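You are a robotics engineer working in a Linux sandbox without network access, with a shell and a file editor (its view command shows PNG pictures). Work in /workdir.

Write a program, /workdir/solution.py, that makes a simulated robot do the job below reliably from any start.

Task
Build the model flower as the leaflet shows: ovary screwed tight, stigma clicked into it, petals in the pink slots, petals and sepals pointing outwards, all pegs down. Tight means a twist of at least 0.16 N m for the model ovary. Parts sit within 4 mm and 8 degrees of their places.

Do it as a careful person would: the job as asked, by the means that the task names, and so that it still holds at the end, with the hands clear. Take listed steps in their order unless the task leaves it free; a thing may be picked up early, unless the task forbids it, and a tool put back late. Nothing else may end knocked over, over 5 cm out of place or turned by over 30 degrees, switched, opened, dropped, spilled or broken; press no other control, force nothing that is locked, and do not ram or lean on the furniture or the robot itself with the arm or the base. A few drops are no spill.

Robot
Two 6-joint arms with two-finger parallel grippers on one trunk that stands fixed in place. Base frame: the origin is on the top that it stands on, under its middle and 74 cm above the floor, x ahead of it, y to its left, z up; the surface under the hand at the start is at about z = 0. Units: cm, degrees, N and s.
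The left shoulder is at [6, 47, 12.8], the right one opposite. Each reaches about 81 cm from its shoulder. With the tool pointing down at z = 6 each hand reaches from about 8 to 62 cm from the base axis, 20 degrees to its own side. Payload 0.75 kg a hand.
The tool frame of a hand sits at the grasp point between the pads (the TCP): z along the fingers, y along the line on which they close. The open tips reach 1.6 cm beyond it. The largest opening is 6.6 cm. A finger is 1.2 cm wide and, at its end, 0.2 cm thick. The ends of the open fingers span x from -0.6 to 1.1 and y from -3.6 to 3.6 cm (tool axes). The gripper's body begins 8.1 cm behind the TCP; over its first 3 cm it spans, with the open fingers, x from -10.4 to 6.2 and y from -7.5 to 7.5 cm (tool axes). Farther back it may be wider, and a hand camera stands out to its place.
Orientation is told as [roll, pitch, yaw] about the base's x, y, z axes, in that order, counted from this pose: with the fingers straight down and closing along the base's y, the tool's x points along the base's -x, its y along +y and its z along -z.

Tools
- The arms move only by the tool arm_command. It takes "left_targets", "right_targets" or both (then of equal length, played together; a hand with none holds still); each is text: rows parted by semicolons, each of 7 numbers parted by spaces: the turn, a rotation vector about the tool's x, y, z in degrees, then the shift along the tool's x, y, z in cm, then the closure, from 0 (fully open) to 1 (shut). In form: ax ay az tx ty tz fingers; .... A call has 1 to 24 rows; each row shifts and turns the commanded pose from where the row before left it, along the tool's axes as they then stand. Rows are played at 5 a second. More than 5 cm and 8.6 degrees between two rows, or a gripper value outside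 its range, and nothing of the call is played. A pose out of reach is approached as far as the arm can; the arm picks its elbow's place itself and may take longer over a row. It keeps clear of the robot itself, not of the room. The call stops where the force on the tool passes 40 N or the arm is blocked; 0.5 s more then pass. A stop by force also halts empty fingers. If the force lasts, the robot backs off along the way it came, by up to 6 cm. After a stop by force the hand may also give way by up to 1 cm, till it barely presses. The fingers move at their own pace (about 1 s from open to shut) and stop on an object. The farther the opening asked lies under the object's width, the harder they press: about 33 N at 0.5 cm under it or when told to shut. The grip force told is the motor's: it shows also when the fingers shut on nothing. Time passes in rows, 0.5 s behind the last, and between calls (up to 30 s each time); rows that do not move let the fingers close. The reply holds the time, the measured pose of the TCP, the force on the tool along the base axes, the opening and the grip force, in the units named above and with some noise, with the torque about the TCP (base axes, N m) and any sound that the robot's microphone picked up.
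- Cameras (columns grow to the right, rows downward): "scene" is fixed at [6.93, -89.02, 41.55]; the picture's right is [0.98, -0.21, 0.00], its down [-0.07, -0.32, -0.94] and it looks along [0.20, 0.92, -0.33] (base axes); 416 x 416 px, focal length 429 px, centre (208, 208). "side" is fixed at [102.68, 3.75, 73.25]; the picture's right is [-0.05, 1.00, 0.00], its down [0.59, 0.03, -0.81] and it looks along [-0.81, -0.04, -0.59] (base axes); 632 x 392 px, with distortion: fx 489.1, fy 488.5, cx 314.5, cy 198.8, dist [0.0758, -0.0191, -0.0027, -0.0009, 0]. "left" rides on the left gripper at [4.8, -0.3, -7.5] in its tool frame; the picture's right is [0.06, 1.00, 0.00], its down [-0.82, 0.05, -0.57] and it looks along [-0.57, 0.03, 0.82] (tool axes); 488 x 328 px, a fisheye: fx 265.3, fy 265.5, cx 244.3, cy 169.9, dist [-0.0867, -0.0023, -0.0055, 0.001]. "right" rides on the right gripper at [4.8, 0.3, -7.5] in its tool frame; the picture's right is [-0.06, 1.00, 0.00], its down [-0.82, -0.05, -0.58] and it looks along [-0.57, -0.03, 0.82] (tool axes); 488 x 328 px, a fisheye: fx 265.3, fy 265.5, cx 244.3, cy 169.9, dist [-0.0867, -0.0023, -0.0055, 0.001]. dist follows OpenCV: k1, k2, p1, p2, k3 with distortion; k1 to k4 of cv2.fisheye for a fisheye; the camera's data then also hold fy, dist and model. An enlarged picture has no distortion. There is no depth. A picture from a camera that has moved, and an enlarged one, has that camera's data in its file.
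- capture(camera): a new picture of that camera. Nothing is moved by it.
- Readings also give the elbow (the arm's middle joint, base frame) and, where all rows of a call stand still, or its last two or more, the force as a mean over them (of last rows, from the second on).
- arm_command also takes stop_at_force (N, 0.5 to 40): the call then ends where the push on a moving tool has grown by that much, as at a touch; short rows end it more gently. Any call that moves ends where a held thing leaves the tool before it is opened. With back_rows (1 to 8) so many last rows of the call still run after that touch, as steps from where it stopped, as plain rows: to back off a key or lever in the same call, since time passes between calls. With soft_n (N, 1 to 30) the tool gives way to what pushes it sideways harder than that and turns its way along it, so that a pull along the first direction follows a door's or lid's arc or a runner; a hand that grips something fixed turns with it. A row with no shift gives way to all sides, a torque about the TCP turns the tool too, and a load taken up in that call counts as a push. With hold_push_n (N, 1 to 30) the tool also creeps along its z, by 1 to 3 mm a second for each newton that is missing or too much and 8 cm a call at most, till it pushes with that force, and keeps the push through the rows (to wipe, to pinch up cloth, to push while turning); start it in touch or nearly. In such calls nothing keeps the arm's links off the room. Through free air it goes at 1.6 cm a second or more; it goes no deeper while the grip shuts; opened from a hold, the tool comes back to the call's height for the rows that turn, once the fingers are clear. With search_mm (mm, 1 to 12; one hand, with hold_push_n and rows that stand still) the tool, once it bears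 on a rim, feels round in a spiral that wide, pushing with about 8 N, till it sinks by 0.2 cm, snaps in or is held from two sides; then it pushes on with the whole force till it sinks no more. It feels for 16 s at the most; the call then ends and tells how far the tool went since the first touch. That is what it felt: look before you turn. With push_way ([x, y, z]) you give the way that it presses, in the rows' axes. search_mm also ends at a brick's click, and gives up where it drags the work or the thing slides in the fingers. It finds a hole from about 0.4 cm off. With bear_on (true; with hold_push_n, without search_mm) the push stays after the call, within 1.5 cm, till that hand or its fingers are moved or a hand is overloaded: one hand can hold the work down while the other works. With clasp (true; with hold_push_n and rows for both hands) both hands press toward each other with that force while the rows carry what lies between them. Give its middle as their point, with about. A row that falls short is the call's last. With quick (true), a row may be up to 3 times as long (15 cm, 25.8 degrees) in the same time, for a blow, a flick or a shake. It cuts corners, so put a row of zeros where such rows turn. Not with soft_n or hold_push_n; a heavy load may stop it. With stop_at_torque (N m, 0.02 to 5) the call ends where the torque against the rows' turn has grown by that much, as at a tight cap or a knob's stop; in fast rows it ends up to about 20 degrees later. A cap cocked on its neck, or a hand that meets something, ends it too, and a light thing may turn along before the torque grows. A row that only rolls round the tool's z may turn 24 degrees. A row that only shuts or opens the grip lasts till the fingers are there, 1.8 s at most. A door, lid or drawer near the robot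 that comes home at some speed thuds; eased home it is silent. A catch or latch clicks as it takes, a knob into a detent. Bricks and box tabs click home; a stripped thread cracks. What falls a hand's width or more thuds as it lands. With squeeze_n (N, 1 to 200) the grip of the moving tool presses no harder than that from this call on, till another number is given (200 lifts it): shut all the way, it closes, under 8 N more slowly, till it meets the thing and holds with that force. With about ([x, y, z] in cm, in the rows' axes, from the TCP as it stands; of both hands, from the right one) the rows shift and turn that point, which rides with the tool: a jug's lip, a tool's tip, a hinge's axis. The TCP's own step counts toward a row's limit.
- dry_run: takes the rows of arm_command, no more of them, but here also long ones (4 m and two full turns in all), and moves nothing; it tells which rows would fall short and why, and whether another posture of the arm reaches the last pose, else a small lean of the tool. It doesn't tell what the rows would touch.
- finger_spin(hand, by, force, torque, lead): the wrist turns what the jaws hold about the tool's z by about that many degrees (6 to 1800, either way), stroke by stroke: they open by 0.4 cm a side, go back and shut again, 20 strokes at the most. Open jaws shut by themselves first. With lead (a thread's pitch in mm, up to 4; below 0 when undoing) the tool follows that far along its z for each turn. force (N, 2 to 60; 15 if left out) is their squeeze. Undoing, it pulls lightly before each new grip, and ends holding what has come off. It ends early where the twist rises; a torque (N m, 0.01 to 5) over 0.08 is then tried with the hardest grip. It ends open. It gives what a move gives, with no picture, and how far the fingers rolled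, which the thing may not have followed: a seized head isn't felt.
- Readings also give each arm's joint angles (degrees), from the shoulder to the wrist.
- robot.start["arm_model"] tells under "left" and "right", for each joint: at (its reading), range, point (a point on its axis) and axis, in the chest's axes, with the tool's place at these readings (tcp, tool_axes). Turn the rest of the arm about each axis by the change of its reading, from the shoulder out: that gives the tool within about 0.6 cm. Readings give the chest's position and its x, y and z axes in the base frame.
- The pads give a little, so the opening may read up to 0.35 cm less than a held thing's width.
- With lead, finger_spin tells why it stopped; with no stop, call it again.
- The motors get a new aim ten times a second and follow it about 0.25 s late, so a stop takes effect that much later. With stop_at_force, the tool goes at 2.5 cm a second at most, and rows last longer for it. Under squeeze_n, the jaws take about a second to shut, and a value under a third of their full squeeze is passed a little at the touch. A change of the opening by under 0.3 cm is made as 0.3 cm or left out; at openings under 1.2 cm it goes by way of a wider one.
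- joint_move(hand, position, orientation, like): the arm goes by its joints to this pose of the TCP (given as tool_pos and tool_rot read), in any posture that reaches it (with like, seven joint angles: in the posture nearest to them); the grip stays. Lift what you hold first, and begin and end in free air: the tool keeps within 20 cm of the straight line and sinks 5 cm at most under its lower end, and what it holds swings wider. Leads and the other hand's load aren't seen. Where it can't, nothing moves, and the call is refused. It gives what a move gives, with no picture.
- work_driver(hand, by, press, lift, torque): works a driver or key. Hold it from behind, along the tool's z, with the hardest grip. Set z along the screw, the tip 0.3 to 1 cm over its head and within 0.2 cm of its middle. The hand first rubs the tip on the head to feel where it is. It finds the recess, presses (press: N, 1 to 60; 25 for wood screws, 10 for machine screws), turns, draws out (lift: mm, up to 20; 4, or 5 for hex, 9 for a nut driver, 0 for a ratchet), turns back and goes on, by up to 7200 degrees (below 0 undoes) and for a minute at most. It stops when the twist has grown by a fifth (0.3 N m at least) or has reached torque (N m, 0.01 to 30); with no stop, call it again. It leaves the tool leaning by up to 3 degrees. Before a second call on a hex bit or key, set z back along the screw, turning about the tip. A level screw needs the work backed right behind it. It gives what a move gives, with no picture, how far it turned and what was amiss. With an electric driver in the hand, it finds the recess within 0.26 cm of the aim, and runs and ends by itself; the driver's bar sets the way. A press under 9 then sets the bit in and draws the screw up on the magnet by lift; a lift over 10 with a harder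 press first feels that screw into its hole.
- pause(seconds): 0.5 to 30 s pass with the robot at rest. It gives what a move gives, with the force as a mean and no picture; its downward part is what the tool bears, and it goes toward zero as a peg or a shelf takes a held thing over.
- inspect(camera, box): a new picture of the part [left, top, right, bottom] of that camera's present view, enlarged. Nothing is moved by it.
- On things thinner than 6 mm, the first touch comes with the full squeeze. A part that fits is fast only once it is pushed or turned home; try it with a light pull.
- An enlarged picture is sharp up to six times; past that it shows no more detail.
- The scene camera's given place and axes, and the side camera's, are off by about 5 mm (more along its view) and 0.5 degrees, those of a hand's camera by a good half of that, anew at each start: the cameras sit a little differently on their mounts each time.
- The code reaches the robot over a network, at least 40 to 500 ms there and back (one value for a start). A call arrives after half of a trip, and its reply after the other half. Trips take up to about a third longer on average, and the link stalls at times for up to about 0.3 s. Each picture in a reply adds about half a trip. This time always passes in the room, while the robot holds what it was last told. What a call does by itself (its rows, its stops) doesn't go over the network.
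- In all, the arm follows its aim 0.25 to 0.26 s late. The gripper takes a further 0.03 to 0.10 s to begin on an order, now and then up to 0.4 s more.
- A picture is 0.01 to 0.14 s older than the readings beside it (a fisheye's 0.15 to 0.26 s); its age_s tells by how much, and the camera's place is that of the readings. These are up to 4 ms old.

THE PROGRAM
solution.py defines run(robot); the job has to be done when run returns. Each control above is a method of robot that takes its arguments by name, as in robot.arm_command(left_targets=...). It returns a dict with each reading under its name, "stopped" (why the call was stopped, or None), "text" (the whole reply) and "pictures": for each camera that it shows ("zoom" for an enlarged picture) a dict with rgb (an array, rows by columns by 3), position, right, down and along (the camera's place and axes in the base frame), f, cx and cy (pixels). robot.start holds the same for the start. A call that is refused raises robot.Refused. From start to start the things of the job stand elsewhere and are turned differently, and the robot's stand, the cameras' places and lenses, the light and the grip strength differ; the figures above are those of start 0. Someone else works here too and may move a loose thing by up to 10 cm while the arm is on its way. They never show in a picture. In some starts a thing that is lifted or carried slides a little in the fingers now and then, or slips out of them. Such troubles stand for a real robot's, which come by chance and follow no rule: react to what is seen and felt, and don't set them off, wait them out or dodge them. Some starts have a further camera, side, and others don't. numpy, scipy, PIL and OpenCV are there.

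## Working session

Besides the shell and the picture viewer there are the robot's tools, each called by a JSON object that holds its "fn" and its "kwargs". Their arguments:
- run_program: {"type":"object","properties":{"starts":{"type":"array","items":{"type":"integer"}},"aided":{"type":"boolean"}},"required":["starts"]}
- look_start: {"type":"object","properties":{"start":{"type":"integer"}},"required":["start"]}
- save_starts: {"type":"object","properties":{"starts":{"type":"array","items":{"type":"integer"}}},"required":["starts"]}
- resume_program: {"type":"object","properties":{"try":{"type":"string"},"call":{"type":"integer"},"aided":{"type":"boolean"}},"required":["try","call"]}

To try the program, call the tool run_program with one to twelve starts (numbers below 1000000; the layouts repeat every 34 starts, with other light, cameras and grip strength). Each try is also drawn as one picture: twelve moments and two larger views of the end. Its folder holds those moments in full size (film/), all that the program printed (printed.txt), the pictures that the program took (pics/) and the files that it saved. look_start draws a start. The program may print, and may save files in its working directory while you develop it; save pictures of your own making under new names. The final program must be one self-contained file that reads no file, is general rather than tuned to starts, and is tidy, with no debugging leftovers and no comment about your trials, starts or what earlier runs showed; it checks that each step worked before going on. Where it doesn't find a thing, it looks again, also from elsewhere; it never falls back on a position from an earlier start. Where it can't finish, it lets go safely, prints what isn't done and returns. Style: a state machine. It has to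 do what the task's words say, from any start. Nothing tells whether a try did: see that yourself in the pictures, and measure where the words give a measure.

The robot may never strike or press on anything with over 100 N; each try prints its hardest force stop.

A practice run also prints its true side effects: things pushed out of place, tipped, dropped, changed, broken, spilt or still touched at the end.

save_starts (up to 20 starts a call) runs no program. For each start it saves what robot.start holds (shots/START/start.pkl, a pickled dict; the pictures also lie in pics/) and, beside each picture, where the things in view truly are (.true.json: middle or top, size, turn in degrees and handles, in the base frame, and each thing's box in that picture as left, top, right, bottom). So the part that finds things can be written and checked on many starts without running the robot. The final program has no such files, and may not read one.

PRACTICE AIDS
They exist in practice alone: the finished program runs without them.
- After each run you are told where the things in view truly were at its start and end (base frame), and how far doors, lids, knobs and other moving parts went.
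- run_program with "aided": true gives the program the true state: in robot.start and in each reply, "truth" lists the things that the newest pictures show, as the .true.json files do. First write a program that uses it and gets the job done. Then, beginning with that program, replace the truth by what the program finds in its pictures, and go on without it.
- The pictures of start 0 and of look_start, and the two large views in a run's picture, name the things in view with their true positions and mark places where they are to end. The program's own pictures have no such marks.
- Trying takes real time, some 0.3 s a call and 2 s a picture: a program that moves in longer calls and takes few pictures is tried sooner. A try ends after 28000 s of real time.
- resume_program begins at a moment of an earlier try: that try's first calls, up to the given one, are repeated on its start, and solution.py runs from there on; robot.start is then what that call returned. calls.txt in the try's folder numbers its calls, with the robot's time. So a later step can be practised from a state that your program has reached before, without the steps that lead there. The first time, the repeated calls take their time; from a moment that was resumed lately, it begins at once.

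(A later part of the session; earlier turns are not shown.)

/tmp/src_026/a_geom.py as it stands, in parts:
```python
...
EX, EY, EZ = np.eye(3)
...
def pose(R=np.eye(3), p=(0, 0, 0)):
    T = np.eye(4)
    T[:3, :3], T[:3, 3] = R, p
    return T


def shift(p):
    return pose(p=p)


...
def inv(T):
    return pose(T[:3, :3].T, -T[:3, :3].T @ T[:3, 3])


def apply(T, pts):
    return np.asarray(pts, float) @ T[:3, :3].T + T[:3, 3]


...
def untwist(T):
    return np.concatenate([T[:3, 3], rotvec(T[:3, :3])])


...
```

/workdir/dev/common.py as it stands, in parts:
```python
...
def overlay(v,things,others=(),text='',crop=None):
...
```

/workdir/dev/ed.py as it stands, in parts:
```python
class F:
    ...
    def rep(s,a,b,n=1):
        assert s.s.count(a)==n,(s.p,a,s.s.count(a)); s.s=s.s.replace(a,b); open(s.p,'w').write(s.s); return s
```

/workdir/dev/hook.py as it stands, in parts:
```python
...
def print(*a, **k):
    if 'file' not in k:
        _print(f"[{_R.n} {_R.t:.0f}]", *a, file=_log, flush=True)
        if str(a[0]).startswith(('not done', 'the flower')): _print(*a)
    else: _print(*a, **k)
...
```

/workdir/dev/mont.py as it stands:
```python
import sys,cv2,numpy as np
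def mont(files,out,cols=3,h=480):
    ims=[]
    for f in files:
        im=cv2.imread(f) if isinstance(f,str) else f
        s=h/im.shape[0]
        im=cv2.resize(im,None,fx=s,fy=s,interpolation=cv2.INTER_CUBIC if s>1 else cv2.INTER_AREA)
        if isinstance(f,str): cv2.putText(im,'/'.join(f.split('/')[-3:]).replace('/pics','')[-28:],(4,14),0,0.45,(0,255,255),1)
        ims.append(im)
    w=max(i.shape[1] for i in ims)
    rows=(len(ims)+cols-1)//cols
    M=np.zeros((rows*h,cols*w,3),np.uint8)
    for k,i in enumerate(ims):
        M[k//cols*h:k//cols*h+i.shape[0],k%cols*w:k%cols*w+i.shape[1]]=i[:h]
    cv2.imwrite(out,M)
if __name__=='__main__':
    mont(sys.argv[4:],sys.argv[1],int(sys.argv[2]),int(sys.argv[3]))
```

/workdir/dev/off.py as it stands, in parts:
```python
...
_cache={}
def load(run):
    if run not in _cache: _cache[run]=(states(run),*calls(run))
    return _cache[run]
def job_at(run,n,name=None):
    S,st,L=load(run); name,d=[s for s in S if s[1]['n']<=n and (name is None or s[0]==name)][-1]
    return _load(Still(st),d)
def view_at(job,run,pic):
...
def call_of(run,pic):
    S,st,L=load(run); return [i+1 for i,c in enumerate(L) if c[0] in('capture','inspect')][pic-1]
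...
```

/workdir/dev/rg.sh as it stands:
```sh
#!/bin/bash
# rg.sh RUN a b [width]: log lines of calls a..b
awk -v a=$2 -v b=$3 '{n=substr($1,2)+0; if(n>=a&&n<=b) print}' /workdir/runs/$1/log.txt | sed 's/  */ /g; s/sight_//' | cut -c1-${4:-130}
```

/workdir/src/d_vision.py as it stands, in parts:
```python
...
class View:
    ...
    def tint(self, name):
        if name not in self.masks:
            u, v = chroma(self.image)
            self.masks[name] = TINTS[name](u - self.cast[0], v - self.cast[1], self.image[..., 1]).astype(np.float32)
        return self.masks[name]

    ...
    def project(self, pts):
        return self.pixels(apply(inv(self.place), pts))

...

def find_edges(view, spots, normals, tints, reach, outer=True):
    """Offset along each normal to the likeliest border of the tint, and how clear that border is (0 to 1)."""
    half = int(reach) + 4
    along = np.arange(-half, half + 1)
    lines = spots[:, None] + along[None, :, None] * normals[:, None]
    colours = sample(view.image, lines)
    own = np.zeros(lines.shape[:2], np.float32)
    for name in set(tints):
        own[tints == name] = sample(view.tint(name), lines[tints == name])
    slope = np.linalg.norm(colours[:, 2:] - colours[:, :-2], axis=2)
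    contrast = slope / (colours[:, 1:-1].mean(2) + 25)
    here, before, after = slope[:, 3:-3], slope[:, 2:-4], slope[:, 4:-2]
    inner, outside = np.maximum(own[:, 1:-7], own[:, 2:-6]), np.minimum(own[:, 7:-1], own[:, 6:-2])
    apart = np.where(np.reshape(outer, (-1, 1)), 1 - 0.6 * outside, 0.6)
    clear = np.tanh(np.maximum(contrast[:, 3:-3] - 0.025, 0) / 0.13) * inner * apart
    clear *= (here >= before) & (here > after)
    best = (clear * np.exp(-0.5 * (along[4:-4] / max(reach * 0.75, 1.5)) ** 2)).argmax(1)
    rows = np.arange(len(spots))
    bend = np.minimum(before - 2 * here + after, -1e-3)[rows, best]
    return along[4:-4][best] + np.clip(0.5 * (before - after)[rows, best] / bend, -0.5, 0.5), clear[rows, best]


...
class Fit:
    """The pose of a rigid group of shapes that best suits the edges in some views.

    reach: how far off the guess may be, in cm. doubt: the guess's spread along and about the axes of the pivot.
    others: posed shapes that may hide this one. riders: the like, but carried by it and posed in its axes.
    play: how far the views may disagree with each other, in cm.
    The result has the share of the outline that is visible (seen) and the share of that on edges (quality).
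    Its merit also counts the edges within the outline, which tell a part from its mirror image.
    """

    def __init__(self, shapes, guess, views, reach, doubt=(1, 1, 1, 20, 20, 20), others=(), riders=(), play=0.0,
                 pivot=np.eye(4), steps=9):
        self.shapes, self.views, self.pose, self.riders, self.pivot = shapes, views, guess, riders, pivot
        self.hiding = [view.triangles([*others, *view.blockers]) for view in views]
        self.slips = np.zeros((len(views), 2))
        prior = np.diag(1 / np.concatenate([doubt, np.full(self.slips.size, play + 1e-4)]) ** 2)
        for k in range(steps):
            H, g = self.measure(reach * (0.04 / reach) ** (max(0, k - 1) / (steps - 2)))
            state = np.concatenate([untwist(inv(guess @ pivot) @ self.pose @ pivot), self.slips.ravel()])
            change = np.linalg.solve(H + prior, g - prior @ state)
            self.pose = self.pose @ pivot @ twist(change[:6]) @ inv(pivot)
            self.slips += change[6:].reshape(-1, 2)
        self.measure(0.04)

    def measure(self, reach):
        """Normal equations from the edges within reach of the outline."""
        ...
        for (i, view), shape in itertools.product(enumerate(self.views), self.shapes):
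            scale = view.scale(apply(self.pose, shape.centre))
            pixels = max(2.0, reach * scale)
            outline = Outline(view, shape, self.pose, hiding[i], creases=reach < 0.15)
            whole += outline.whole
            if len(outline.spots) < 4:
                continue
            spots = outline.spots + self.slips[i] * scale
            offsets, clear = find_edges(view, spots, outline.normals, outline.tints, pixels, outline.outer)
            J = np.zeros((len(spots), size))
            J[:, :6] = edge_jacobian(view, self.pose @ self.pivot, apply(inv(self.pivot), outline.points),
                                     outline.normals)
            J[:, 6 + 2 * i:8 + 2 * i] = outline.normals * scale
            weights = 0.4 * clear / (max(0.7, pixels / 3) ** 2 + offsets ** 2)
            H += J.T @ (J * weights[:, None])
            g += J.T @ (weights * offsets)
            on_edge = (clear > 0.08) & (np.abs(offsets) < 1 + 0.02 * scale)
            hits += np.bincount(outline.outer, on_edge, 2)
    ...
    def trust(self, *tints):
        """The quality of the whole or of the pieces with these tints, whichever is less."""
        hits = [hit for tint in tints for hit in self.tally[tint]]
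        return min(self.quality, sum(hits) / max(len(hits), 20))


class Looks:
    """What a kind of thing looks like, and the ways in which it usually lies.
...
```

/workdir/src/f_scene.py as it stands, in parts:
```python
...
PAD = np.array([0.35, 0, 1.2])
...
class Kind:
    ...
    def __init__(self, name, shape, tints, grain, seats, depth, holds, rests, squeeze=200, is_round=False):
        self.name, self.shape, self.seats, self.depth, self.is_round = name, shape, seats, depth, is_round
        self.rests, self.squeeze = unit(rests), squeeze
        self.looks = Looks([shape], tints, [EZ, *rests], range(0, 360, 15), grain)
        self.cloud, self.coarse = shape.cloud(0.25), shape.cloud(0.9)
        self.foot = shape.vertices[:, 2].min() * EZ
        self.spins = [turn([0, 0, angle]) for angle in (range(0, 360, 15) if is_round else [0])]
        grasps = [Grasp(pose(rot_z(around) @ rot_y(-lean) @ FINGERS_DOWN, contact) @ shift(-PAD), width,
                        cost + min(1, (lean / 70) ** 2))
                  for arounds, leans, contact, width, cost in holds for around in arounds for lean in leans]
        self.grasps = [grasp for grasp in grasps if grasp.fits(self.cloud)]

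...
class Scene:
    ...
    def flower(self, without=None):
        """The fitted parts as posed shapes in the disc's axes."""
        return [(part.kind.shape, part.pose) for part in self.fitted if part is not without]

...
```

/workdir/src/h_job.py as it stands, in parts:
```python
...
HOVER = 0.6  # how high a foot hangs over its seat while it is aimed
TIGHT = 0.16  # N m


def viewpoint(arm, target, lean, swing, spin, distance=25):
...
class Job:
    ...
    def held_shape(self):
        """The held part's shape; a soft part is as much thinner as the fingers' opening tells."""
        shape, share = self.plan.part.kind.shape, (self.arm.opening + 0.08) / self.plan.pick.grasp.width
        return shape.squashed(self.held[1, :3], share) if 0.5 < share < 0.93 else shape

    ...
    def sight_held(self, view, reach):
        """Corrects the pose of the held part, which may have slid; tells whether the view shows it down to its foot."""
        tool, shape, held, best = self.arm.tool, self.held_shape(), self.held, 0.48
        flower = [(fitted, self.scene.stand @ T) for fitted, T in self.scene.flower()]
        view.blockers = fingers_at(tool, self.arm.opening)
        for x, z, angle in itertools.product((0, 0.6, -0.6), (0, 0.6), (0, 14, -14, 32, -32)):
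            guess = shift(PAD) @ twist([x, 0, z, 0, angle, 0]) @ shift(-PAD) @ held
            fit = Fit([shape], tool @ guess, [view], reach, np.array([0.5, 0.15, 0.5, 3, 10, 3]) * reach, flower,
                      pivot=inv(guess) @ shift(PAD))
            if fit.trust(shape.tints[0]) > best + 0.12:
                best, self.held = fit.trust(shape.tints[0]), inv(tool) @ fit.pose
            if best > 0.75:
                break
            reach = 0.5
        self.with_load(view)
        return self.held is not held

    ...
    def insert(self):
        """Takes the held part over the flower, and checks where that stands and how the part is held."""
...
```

View /tmp/m.jpg

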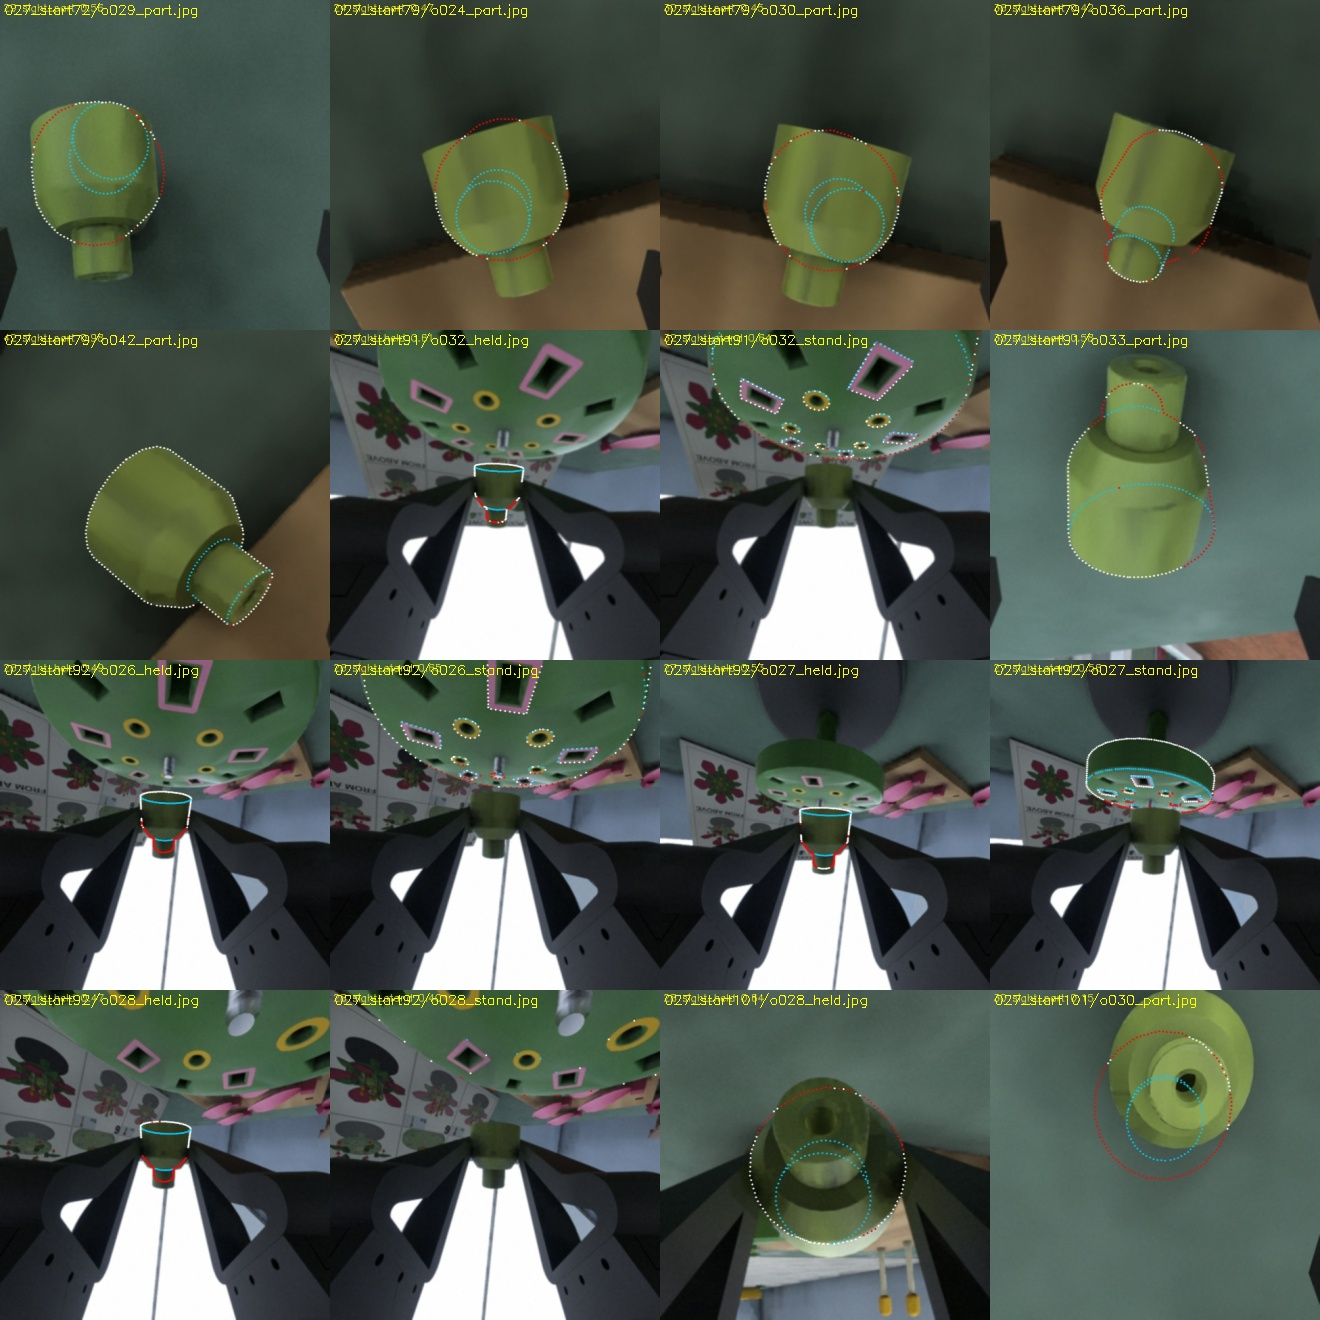

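```bash
cd /workdir; dev/rg.sh 027_start101 67 84 150 | grep -v trim; dev/rg.sh 027_start91 64 81 150 | grep -v trim; grep -h "sight_part" runs/027_*/log.txt | awk '{print $7}' | sort -n | awk '{a[NR]=$1} END{for(i=1;i<=40;i++) printf "%s ", a[i]; print NR}'; cat dev/t40.py; cat dev/st.py | head -30
```

```text
[67 120] part pic 26 q 0.95 t 0.95 seen 1.00 n1 [ 0.15 -0.41 0.07 0.01 -2.97 -0.97]
[67 120] opening 6.59
[67 120] CHOOSE
[67 120] FETCH ovary [21.4 -3.6 1.9] [ 1. 0. -0.1] right 0/50 2.02 
[69 124] part pic 27 q 0.93 t 0.93 seen 1.00 n1 [-0.16 -0.06 -0.09 0.09 -0.45 1.96]
[73 131] opening 3.5
[73 131] CARRY
[74 131] held True pic 28 q 0.64 t 0.64 seen 1.00 n30 [ 0.28 -0.04 -0.04 -0.5 34.89 0.02]
[74 131] INSERT
[77 138] held True pic 29 q 0.77 t 0.77 seen 1.00 n2 [ 0.06 0. -0. 1.29 8.52 -0.14]
[77 138] stand True pic 29 q 0.99 t 0.99 seen 0.76 n1 [-0.03 -0.03 -0.11 0.3 -0.47 0.06]
[77 138] INSERT
[77 138] GIVE_BACK
[77 138] LAY_DOWN
[83 149] CHOOSE
[83 149] FETCH ovary [16. 0.1 2.8] [0. 0. 1.] left 0/0 0.3 
[64 120] missing {} boards 2 leaflet True
[64 120] CHOOSE
[64 120] FETCH ovary [35.1 21.6 3.7] [ 1. 0. -0.] left 0/60 2.48 
[66 126] part pic 30 q 0.97 t 0.97 seen 1.00 n1 [-0.09 -0.11 -0.09 -0.15 -1.05 -0.46]
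[72 135] opening 3.5
[72 135] CARRY
[73 135] held True pic 31 q 0.86 t 0.86 seen 0.97 n1 [ 0.03 0.05 0.1 0.17 0.6 -0.23]
[73 135] INSERT
[75 140] held True pic 32 q 0.61 t 0.61 seen 0.82 n30 [ 0.03 0.02 0.37 -0.24 19.63 -0.61]
[75 140] stand True pic 32 q 0.64 t 0.64 seen 0.72 n1 [ 0.15 0.17 -0.08 0.13 0.24 -0.14]
[75 140] INSERT
[75 140] GIVE_BACK
[75 140] LAY_DOWN
[80 150] CHOOSE
[80 150] FETCH ovary [10.4 11.8 1.8] [1. 0. 0.] left 0/50 2.15 
0.00 0.00 0.15 0.16 0.22 0.42 0.45 0.47 0.56 0.58 0.74 0.83 0.85 0.86 0.86 0.87 0.88 0.88 0.89 0.89 0.89 0.89 0.89 0.90 0.90 0.90 0.90 0.90 0.90 0.90 0.91 0.91 0.91 0.91 0.92 0.92 0.92 0.93 0.93 0.93 253
import sys; sys.path.insert(0,'/workdir/dev')
from st import *
run,a,b=sys.argv[1],int(sys.argv[2]),int(sys.argv[3])
first=None
for n,d in states(run):
    if a<=d['n']<=b:
        h=d['job']['held']
        if h is None: first=None; continue
        k=KINDS[d['plan'][0][0]]; g=k.grasps[d['plan'][2]]
        print(d['n'],n,k.name,untwist(shift(-PAD)@h@g.tool@shift(PAD)).round(2),'foot',apply(h,k.foot).round(2))
from common import *
def states(run):
    f=open(f'/workdir/runs/{run}/states.pkl','rb'); S=[]
    while True:
        try: S.append(pickle.load(f))
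        except EOFError: return S
```

```bash
cd /workdir/runs; python3 ../dev/mont.py /tmp/m.jpg 3 440 027_start101/o027_part.jpg 027_start101/o028_held.jpg 027_start101/o029_held.jpg 027_start91/o030_part.jpg 027_start91/o031_held.jpg 027_start91/o032_held.jpg
```

```text
(no output)
```

View /tmp/m.jpg

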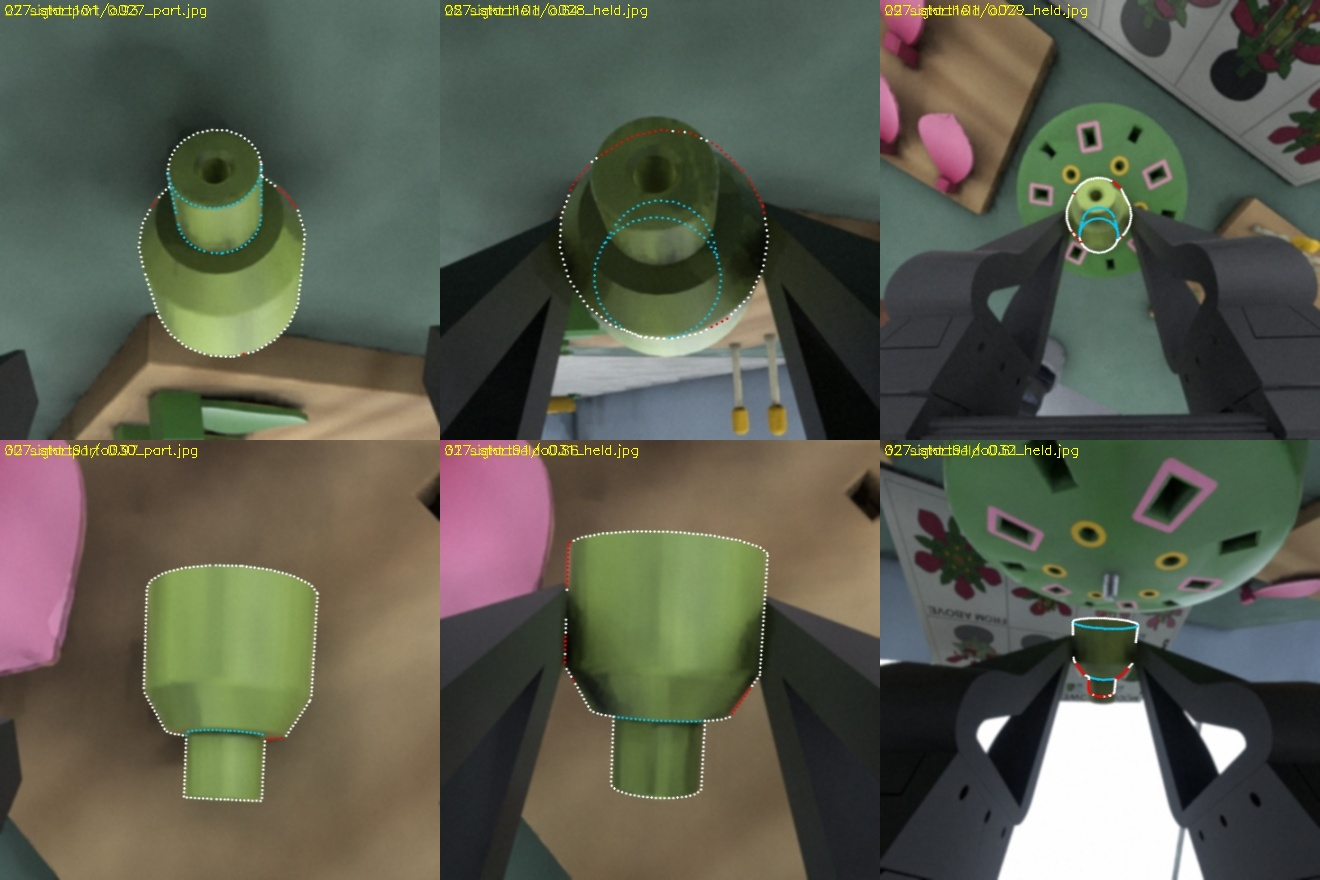

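```bash
cd /workdir/dev; cat common.py | head -40; cat > t48.py <<'EOF'
"""t48.py RUN:pic ...  first (nominal) and final held fits -> /tmp/m.jpg"""
from off import *
import off, common
ims=[]
for arg in sys.argv[1:]:
    run,pic=arg.split(':'); pic=int(pic); n=call_of(run,pic); j=job_at(run,n-1); v=view_at(j,run,pic); held=j.held
    tool=j.arm.tool; shape=j.held_shape(); flower=[(f,j.scene.stand@T) for f,T in j.scene.flower()]
    if len(sys.argv)<0: pass
    fit=Fit([shape],tool@held,[v],0.5,np.array([0.5,0.15,0.5,3,10,3])*0.5,flower,pivot=inv(held)@shift(PAD))
    print(arg,'nominal',round(fit.quality,2),round(fit.trust(shape.tints[0]),2),untwist(shift(-PAD)@inv(tool)@fit.pose@inv(held)@shift(PAD)).round(2))
    im=overlay(v,[(shape,fit.pose)],flower); t=(v.tint(shape.tints[0])*255).astype(np.uint8)
    im0=overlay(v,[(shape,tool@held)],flower)
    px=v.project(apply(tool@held,shape.vertices)); c=px.mean(0).astype(int); r=int(np.abs(px-c).max()*1.3)
    cr=lambda a:cv2.resize(cv2.copyMakeBorder(a,400,400,400,400,0)[c[1]-r+400:c[1]+r+400,c[0]-r+400:c[0]+r+400],(300,300))
    ims.append(np.vstack([cr(im0),cr(im),cr(cv2.cvtColor(t,cv2.COLOR_GRAY2BGR))]))
cv2.imwrite('/tmp/m.jpg',np.hstack(ims))
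EOF
python3 t48.py 027_start101:28 027_start91:32 027_start92:26 027_start92:28
```

```text
import sys,os,pickle,glob,json,time
sys.path.insert(0,'/workdir/dev')
from mont import mont
for _f in sorted(glob.glob('/workdir/src/*.py')): exec(compile(open(_f).read(),_f,'exec'))
np.set_printoptions(precision=3,suppress=True,linewidth=170)
DOWN=np.diag([-1.,1,-1])
def campose(p): 
    U,_,V=np.linalg.svd(np.column_stack([p['right'],p['down'],p['along']])); return pose(U@V,p['position'])
def toolcam(st,h):
    m=st['arm_model'][h]; U,_,V=np.linalg.svd(np.array(m['tool_axes']).T)
    return inv(pose(U@V,np.array(m['tcp'])+st['chest position']))@campose(st['pictures'][h])
def save(name,rgb): cv2.imwrite('/workdir/view/'+name+'.png',np.ascontiguousarray(rgb[...,::-1]))
def calls(run):
    f=open(f'/workdir/runs/{run}/calls.pkl','rb'); st=pickle.load(f); L=[]
    while True:
        try: L.append(pickle.load(f))
        except EOFError: return st,L
class Still:
    def __init__(s,st): s.start=st
def shots(run):
    """yield (arm, call name, picture) with the arm at its state"""
    st,L=calls(run); A={h:Arm(Still(st),h) for h in HANDS}
    for n,kw,o in L:
        if n in('capture','inspect'):
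            p=list(o['pictures'].values())[0]; yield A[kw['camera']],n,(p if n=='inspect' else straightened(p)),st
        elif isinstance(o,dict) and 'left_tool_pos' in o:
            for a in A.values(): a.note(o)
def overlay(v,things,others=(),text='',crop=None):
    im=np.clip(v.image,0,255).astype(np.uint8)[...,::-1].copy(); hid=v.triangles([*others,*v.blockers]); P=[]
    for S,T in things:
        o=Outline(v,S,T,hid,240,True)
        if len(o.spots)<3: continue
        d,c=find_edges(v,o.spots,o.normals,o.tints,2,o.outer); P.append(o.spots)
        for s,cc,dd,ou in zip(o.spots,c,d,o.outer):
            cv2.circle(im,tuple(np.round(s*4).astype(int).tolist()),3,((255,255,255) if cc>.08 else (0,0,255)) if ou else (255,200,0),-1,cv2.LINE_AA,2)
    if crop and P:
        P=np.vstack(P); m=(P.min(0)+P.max(0))/2; r=int((P.max(0)-P.min(0)).max()/2*crop+8); im=cv2.getRectSubPix(im,(2*r,2*r),tuple(m.tolist())); im=cv2.resize(im,(320,320),interpolation=cv2.INTER_CUBIC)
    cv2.putText(im,text,(4,16),0,.5,(0,255,255)); return im
def survey(run):
    """calibrated wide views of a 012 run: dict hand->views, stand, start"""
027_start101:28 nominal 0.54 0.54 [ 0.04 -0.04  0.05  0.    2.85  0.11]
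027_start91:32 nominal 0.58 0.58 [-0.05 -0.    0.07 -0.48 -0.31  0.49]
027_start92:26 nominal 0.43 0.43 [-0.05  0.    0.05 -0.07 -1.55  0.1 ]
027_start92:28 nominal 0.36 0.36 [-0.06  0.01  0.04  0.01 -1.94 -0.06]
```

View /tmp/m.jpg

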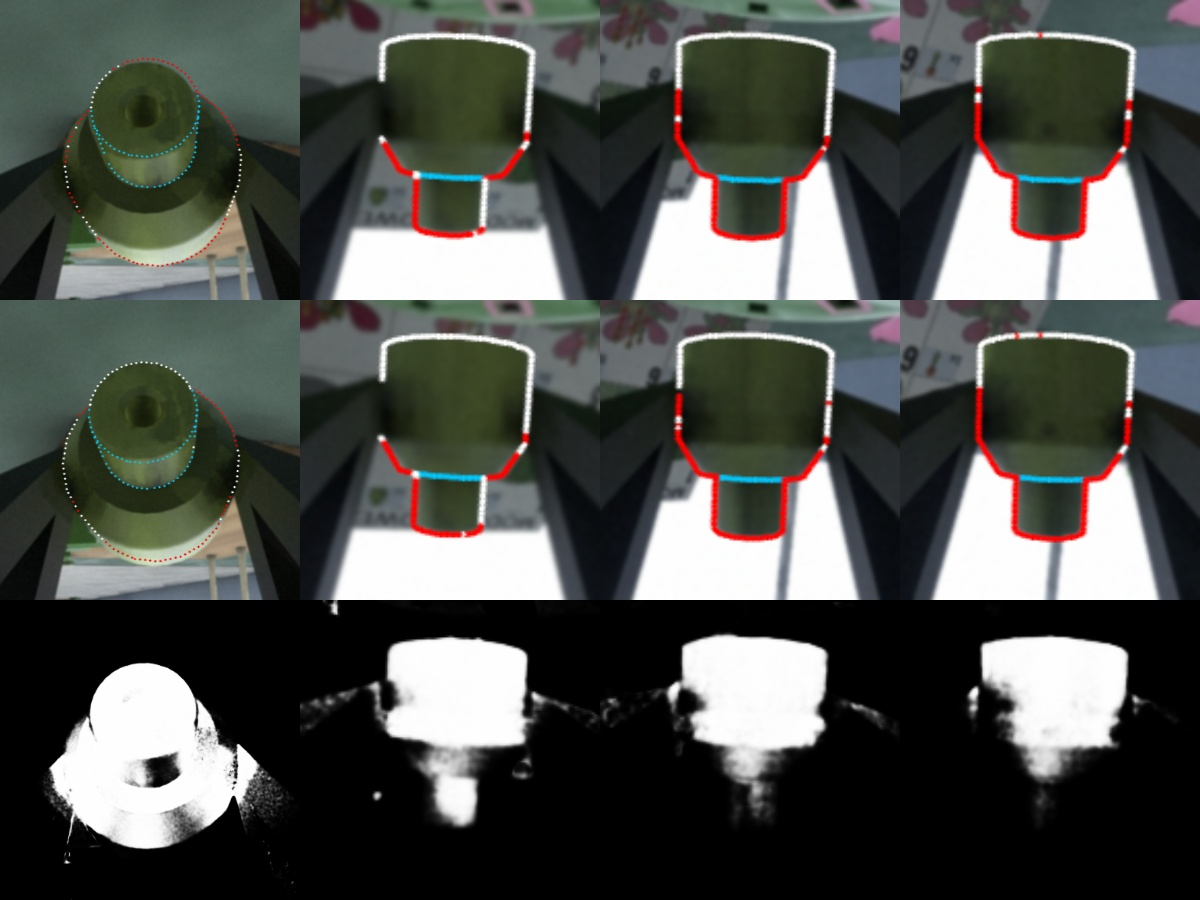

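```bash
cd /workdir; cat > /tmp/e2.py <<'EOF'
import sys; sys.path.insert(0,'/workdir/dev')
from ed import F
d=F('src/d_vision.py')
d.rep('''def find_edges(view, spots, normals, tints, reach, outer=True):
    """Offset along each normal to the likeliest border of the tint, and how clear that border is (0 to 1)."""
''','''def find_edges(view, spots, normals, tints, reach, outer, lenience=0.0):
    """Offset along each normal to the likeliest border of the tint, and how clear that border is (0 to 1)."""
''')
d.rep('''    apart = np.where(np.reshape(outer, (-1, 1)), 1 - 0.6 * outside, 0.6)
    clear = np.tanh(np.maximum(contrast[:, 3:-3] - 0.025, 0) / 0.13) * inner * apart
''','''    apart = np.where(outer[:, None], 1 - 0.6 * outside, 0.6)
    clear = np.tanh(np.maximum(contrast[:, 3:-3] - 0.025, 0) / 0.13) * np.maximum(inner, lenience) * apart
''')
d.rep('''    play: how far the views may disagree with each other, in cm.
''','''    play: how far the views may disagree with each other, in cm.
    lenience: how much an edge counts where sheen or shade hides the tint.
''')
d.rep('''                 pivot=np.eye(4), steps=9):
        self.shapes, self.views, self.pose, self.riders, self.pivot = shapes, views, guess, riders, pivot
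        self.hiding = [view''','''                 pivot=np.eye(4), lenience=0.0):
        self.shapes, self.views, self.pose, self.riders, self.pivot = shapes, views, guess, riders, pivot
        self.lenience = lenience
        self.hiding = [view''')
d.rep('''        for k in range(steps):
            H, g = self.measure(reach * (0.04 / reach) ** (max(0, k - 1) / (steps - 2)))
''','''        for stage in (reach, *np.geomspace(reach, 0.04, 8)):
            H, g = self.measure(stage)
''')
d.rep('''            offsets, clear = find_edges(view, spots, outline.normals, outline.tints, pixels, outline.outer)
''','''            offsets, clear = find_edges(view, spots, outline.normals, outline.tints, pixels, outline.outer,
                                        self.lenience)
''')
h=F('src/h_job.py')
h.rep("pivot=inv(guess) @ shift(PAD))","pivot=inv(guess) @ shift(PAD), lenience=LENIENCE)")
h.rep("TIGHT = 0.16  # N m\n","TIGHT = 0.16  # N m\nLENIENCE = 0.25\n")
f=F('src/f_scene.py')
f.rep('''        self.looks = Looks([shape], tints, [EZ, *rests], range(0, 360, 15), grain)
''','''        self.looks = Looks([shape], tints, [EZ, *rests], range(0, 360, 15), grain)
        if is_round:
            self.looks.usual = np.array([*{tuple(R[:, 2].round(3)): R for R in self.looks.usual}.values()])
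''')
EOF
python3 /tmp/e2.py; grep -n "steps=" src/*.py dev/hook.py; cd dev; cat > t49.py <<'EOF'
"""t49.py lenience RUN...: replay all sight_held"""
import sys,re
from off import *
import common
common.LENIENCE=float(sys.argv[1]); out=[]
fits=[]; _i=Fit.__init__
def init(s,*a,**k): _i(s,*a,**k); fits.append(s)
Fit.__init__=init
for run in sys.argv[2:]:
    pics=[int(m) for m in re.findall(r'sight_held \w+ pic (\d+)',open(f'/workdir/runs/{run}/log.txt').read())]
    last=None
    for pic in pics:
        n=call_of(run,pic); S=[s for s in load(run)[0] if s[1]['n']<=n-1][-1]
        if S is not last: j=job_at(run,n-1); last=S
        v=view_at(j,run,pic); held=j.held; fits.clear(); k=j.plan.part.kind
        ok=j.sight_held(v,0.5 if S[0]=='carry' else 0.25); t=[f.trust(k.shape.tints[0]) for f in fits]
        out.append((run,pic,k.name,S[0],ok,len(fits),t[0],max(t),untwist(shift(-PAD)@j.held@inv(held)@shift(PAD)),apply(j.held,k.foot)))
    import off; off._cache.clear()
pickle.dump(out,open(f'/tmp/held_{sys.argv[1]}.pkl','wb'))
EOF
export OMP_NUM_THREADS=1; R=$(cd ../runs; ls -d 027_*); (time python3 t49.py 0.25 $R) 2>&1 | grep -v "^$" & python3 t49.py 0 $R; wait
```

```text
real	0m34.841s
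user	0m30.040s
sys	0m3.185s
```

```bash
cd /workdir/dev; cat > t50.py <<'EOF'
import pickle,sys,numpy as np
np.set_printoptions(precision=2,suppress=True,linewidth=170)
A,B=(pickle.load(open(f'/tmp/held_{x}.pkl','rb')) for x in sys.argv[1:3])
for k in ('ovary','sepal','petal','stigma','stamen'):
    for X in (A,B):
        t=np.array([x[7] for x in X if x[2]==k]); print(k,len(t),np.percentile(t,[0,5,25,50]), 'n>1:',sum(x[5]>1 for x in X if x[2]==k),'fail',sum(not x[4] for x in X if x[2]==k),end=' | ')
    print()
for a,b in zip(A,B):
    if np.linalg.norm(a[9]-b[9])>0.1 or a[4]!=b[4] or np.abs(b[8][3:5]).max()>4 or b[7]<0.7: print(a[0][9:],*a[1:4],'|',*[f"{int(x[4])} n{x[5]} {x[6]:.2f} {x[7]:.2f} {x[8][[0,2,3,4]]} |" for x in (a,b)])
EOF
python3 t50.py 0.0 0.25
```

```text
Traceback (most recent call last):
  File "/workdir/dev/t50.py", line 3, in <module>
    A,B=(pickle.load(open(f'/tmp/held_{x}.pkl','rb')) for x in sys.argv[1:3])
    ^^^
  File "/workdir/dev/t50.py", line 3, in <genexpr>
    A,B=(pickle.load(open(f'/tmp/held_{x}.pkl','rb')) for x in sys.argv[1:3])
                     ~~~~^^^^^^^^^^^^^^^^^^^^^^^^^^^
FileNotFoundError: [Errno 2] No such file or directory: '/tmp/held_0.0.pkl'
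```

```bash
cd /workdir/dev; python3 t50.py 0 0.25
```

```text
ovary 54 [0.46 0.55 0.79 0.91] n>1: 16 fail 4 | ovary 54 [0.78 0.82 0.89 0.92] n>1: 1 fail 0 | 
sepal 205 [0.75 0.84 0.92 0.95] n>1: 3 fail 0 | sepal 205 [0.75 0.87 0.93 0.97] n>1: 3 fail 0 | 
petal 228 [0.48 0.79 0.88 0.94] n>1: 19 fail 2 | petal 228 [0.76 0.84 0.89 0.94] n>1: 8 fail 0 | 
stigma 49 [0.65 0.72 0.82 0.9 ] n>1: 6 fail 0 | stigma 49 [0.64 0.73 0.87 0.94] n>1: 5 fail 0 | 
stamen 195 [0.25 0.85 0.91 0.95] n>1: 6 fail 3 | stamen 195 [0.55 0.86 0.94 0.97] n>1: 5 fail 2 | 
101 28 ovary carry | 1 n30 0.55 0.65 [ 0.26  0.11 -0.43 34.89] | 1 n1 0.78 0.78 [ 0.01  0.03 -0.32  1.95] |
101 29 ovary insert | 1 n2 0.64 0.77 [0.06 0.01 1.28 8.52] | 1 n2 0.64 0.78 [0.06 0.02 1.27 8.53] |
68 67 petal align | 1 n6 0.68 0.95 [0.   0.12 0.94 3.46] | 1 n1 0.83 0.83 [ 0.07 -0.07  0.56  1.91] |
68 70 petal align | 1 n3 0.36 0.76 [ -0.    -0.16  -0.46 -11.92] | 1 n2 0.45 0.76 [ 0.24  0.2   0.03 13.43] |
68 81 petal align | 1 n11 0.73 0.87 [ 0.5  -0.05 -0.11 -1.11] | 1 n1 0.81 0.81 [ 0.03  0.03  0.04 -0.33] |
68 82 petal align | 1 n1 0.78 0.78 [-0.03 -0.03  0.09  0.45] | 1 n1 0.84 0.84 [-0.01  0.02  0.   -0.17] |
68 83 petal insert | 1 n3 0.35 0.85 [-0.26  0.03  0.51 -8.34] | 1 n3 0.41 0.90 [-0.26  0.05  0.49 -8.56] |
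68 106 petal align | 0 n30 0.50 0.55 [ 0.  0. -0. -0.] | 1 n1 0.88 0.88 [ 0.01 -0.02 -0.07  0.17] |
72 66 sepal carry | 1 n1 0.98 0.98 [  0.27   0.01  -1.05 -13.06] | 1 n1 0.98 0.98 [  0.27   0.01  -1.04 -13.08] |
79 125 stamen align | 0 n30 0.45 0.55 [-0. -0.  0.  0.] | 1 n30 0.45 0.64 [ -0.19   0.46  -0.73 -26.  ] |
79 126 stamen align | 0 n30 0.20 0.39 [-0. -0.  0.  0.] | 0 n30 0.60 0.60 [ 0. -0.  0.  0.] |
79 127 stamen align | 0 n30 0.20 0.25 [-0. -0.  0.  0.] | 0 n30 0.45 0.55 [ 0. -0.  0.  0.] |
81 90 petal insert | 1 n1 0.87 0.87 [ 0.02  0.02 -0.03 -4.14] | 1 n3 0.69 0.84 [ 0.01  0.01 -0.02 -4.39] |
83 28 ovary carry | 0 n30 0.53 0.55 [0. 0. 0. 0.] | 1 n1 0.84 0.84 [ 0.02 -0.03 -0.68  0.67] |
83 86 petal align | 1 n11 0.64 0.81 [ 1.07 -0.18  0.39 -2.61] | 1 n1 0.81 0.81 [ 0.01 -0.   -0.08  0.03] |
84 90 stigma insert | 1 n30 0.59 0.65 [-0.04  0.11 -0.24 -0.33] | 1 n30 0.59 0.68 [-0.04  0.1  -0.22 -0.34] |
91 32 ovary insert | 1 n30 0.57 0.61 [-0.06  0.36 -0.09 19.63] | 1 n1 0.81 0.81 [-0.04  0.06 -0.25 -0.1 ] |
91 36 ovary carry | 1 n30 0.66 0.67 [ 0.07  0.11  0.91 -6.67] | 1 n1 0.93 0.93 [ 0.07  0.07  0.68 -6.99] |
91 87 petal align | 0 n30 0.48 0.48 [0. 0. 0. 0.] | 1 n1 0.89 0.89 [-0.02 -0.03 -0.04  0.52] |
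92 26 ovary insert | 0 n30 0.43 0.49 [-0. -0.  0.  0.] | 1 n1 0.98 0.98 [-0.04  0.05 -0.02 -0.8 ] |
92 27 ovary insert | 0 n30 0.47 0.53 [-0. -0.  0.  0.] | 1 n1 0.92 0.92 [-0.01  0.03  0.08 -0.25] |
92 28 ovary insert | 0 n30 0.36 0.46 [-0. -0.  0.  0.] | 1 n1 0.96 0.96 [-0.   -0.01 -0.01 -0.22] |
92 46 sepal insert | 1 n1 0.84 0.84 [0.05 0.13 0.23 5.81] | 1 n2 0.62 0.86 [0.02 0.16 0.51 7.39] |
92 76 petal align | 1 n11 0.70 0.94 [ 0.78 -0.07  0.03 -2.21] | 1 n1 0.83 0.83 [ 0.02  0.02  0.08 -0.21] |
92 109 stigma align | 1 n30 0.64 0.65 [-0.    0.01  0.16 -0.03] | 1 n30 0.64 0.64 [-0.    0.01  0.16 -0.04] |
93 71 petal align | 1 n11 0.71 0.85 [ 0.71  0.05  0.07 -2.84] | 1 n1 0.89 0.89 [ 0.02  0.05  0.03 -0.5 ] |
93 74 petal align | 1 n15 0.69 0.90 [  0.57   0.     0.06 -30.59] | 1 n1 0.86 0.86 [ 0.01 -0.    0.12 -0.05] |
93 75 petal insert | 1 n4 0.21 0.97 [-0.46  0.21 -0.01 31.7 ] | 1 n4 0.24 0.97 [-0.46  0.21 -0.02 31.71] |
```

```bash
cd /workdir/dev; sed -i 's/pivot=inv(held)@shift(PAD))$/pivot=inv(held)@shift(PAD),lenience=.25)/' t48.py; python3 t48.py 027_start68:70 027_start79:125 027_start79:127 027_start84:90 027_start92:76; ./rg.sh 027_start68 255 275 120 | grep -v trim | head -20;  grep -n "pic 12[3-8]" ../runs/027_start79/log.txt | cut -c1-150
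```

```text
027_start68:70 nominal 0.52 0.52 [-0.07  0.01 -0.02 -0.28  1.14  0.27]
027_start79:125 nominal 1.0 0.45 [-0.   -0.01 -0.02 -0.08 -0.42  0.09]
027_start79:127 nominal 1.0 0.25 [-0.01 -0.   -0.05  0.08  0.82 -0.03]
027_start84:90 nominal 0.85 0.68 [-0.   -0.02  0.02 -0.27  0.23 -0.43]
027_start92:76 nominal 0.94 0.94 [ 0.02 -0.    0.06  0.16 -0.62 -0.14]
[256 489] SEAT
[257 492] petal seated 1.35
[257 492] WITHDRAW
[258 495] INSERT
[260 497] held True pic 68 q 0.94 t 0.94 seen 0.43 n1 [-0.01 0. -0.06 -0.05 1.51 0.02]
[260 497] stand True pic 68 q 0.87 t 0.87 seen 0.08 n1 [ 0.02 0.03 -0.01 -0.03 0.02 -0.26]
[260 497] ALIGN
[262 502] held True pic 69 q 0.92 t 0.92 seen 0.44 n1 [ 0. 0. -0.04 0.07 0.6 -0.03]
[262 502] stand True pic 69 q 1.00 t 1.00 seen 0.09 n1 [ 0.02 0.1 -0.03 0.01 -0.07 -0.04]
[269 512] held True pic 70 q 0.81 t 0.81 seen 0.24 n8 [ 0.27 0.01 0.64 -0.31 -17.85 0.1 ]
[269 512] stand True pic 70 q 0.90 t 0.90 seen 0.11 n1 [-0.03 -0.05 0.01 -0.05 -0.04 0.12]
[269 512] WITHDRAW
[270 515] INSERT
[270 515] GIVE_BACK
[270 515] LAY_DOWN
[271 518] interrupted: out of reach
[271 518] RECOVER
[272 521] CARRY
[273 521] held True pic 71 q 0.76 t 0.76 seen 0.37 n21 [-0.51 -0.02 -0.29 -0.2 3.62 -0.48]
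[273 521] LAY_DOWN
373:[472 658]     sight_held True pic 123 q 0.98 t 0.98 seen 0.81 n1 [-0.1   0.01  0.2   0.8  -0.92 -0.3 ]
375:[474 662]     sight_held True pic 124 q 0.98 t 0.97 seen 0.80 n1 [-0.02  0.01  0.08  0.03  0.13 -0.05]
376:[474 662]     sight_stand True pic 124 q 0.75 t 0.75 seen 0.19 n1 [ 0.13  0.01 -0.02  0.06 -0.05 -0.09]
378:[476 665]     sight_held False pic 125 q 0.59 t 0.55 seen 0.75 n30 [  0.48  -0.01   0.43  -0.62 -33.2   -0.43]
379:[476 665]     sight_stand True pic 125 q 0.86 t 0.86 seen 0.21 n1 [-0.09 -0.03  0.03  0.02 -0.1  -0.06]
381:[483 670]     sight_held False pic 126 q 0.56 t 0.35 seen 0.72 n30 [  0.43  -0.01   0.54  -0.34 -34.28  -0.31]
382:[483 670]     sight_stand True pic 126 q 0.82 t 0.82 seen 0.21 n1 [ 0.04  0.01 -0.05  0.06 -0.1  -0.13]
384:[490 676]     sight_held False pic 127 q 0.60 t 0.35 seen 0.77 n30 [  0.51  -0.     0.48  -0.3  -35.15   0.04]
385:[490 676]     sight_stand True pic 127 q 0.87 t 0.87 seen 0.20 n1 [-0.07  0.03  0.07  0.13 -0.04  0.21]
390:[499 687]     sight_stand True pic 128 q 0.83 t 0.83 seen 0.37 n1 [ 0.06 -0.02 -0.   -0.06  0.22 -0.06]
391:[499 687]     sight_fitted stamen True pic 128 q 1.00 t 0.00 seen 0.38 n1 [-0.02  0.02  0.18  0.01 -1.85  0.39]
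```

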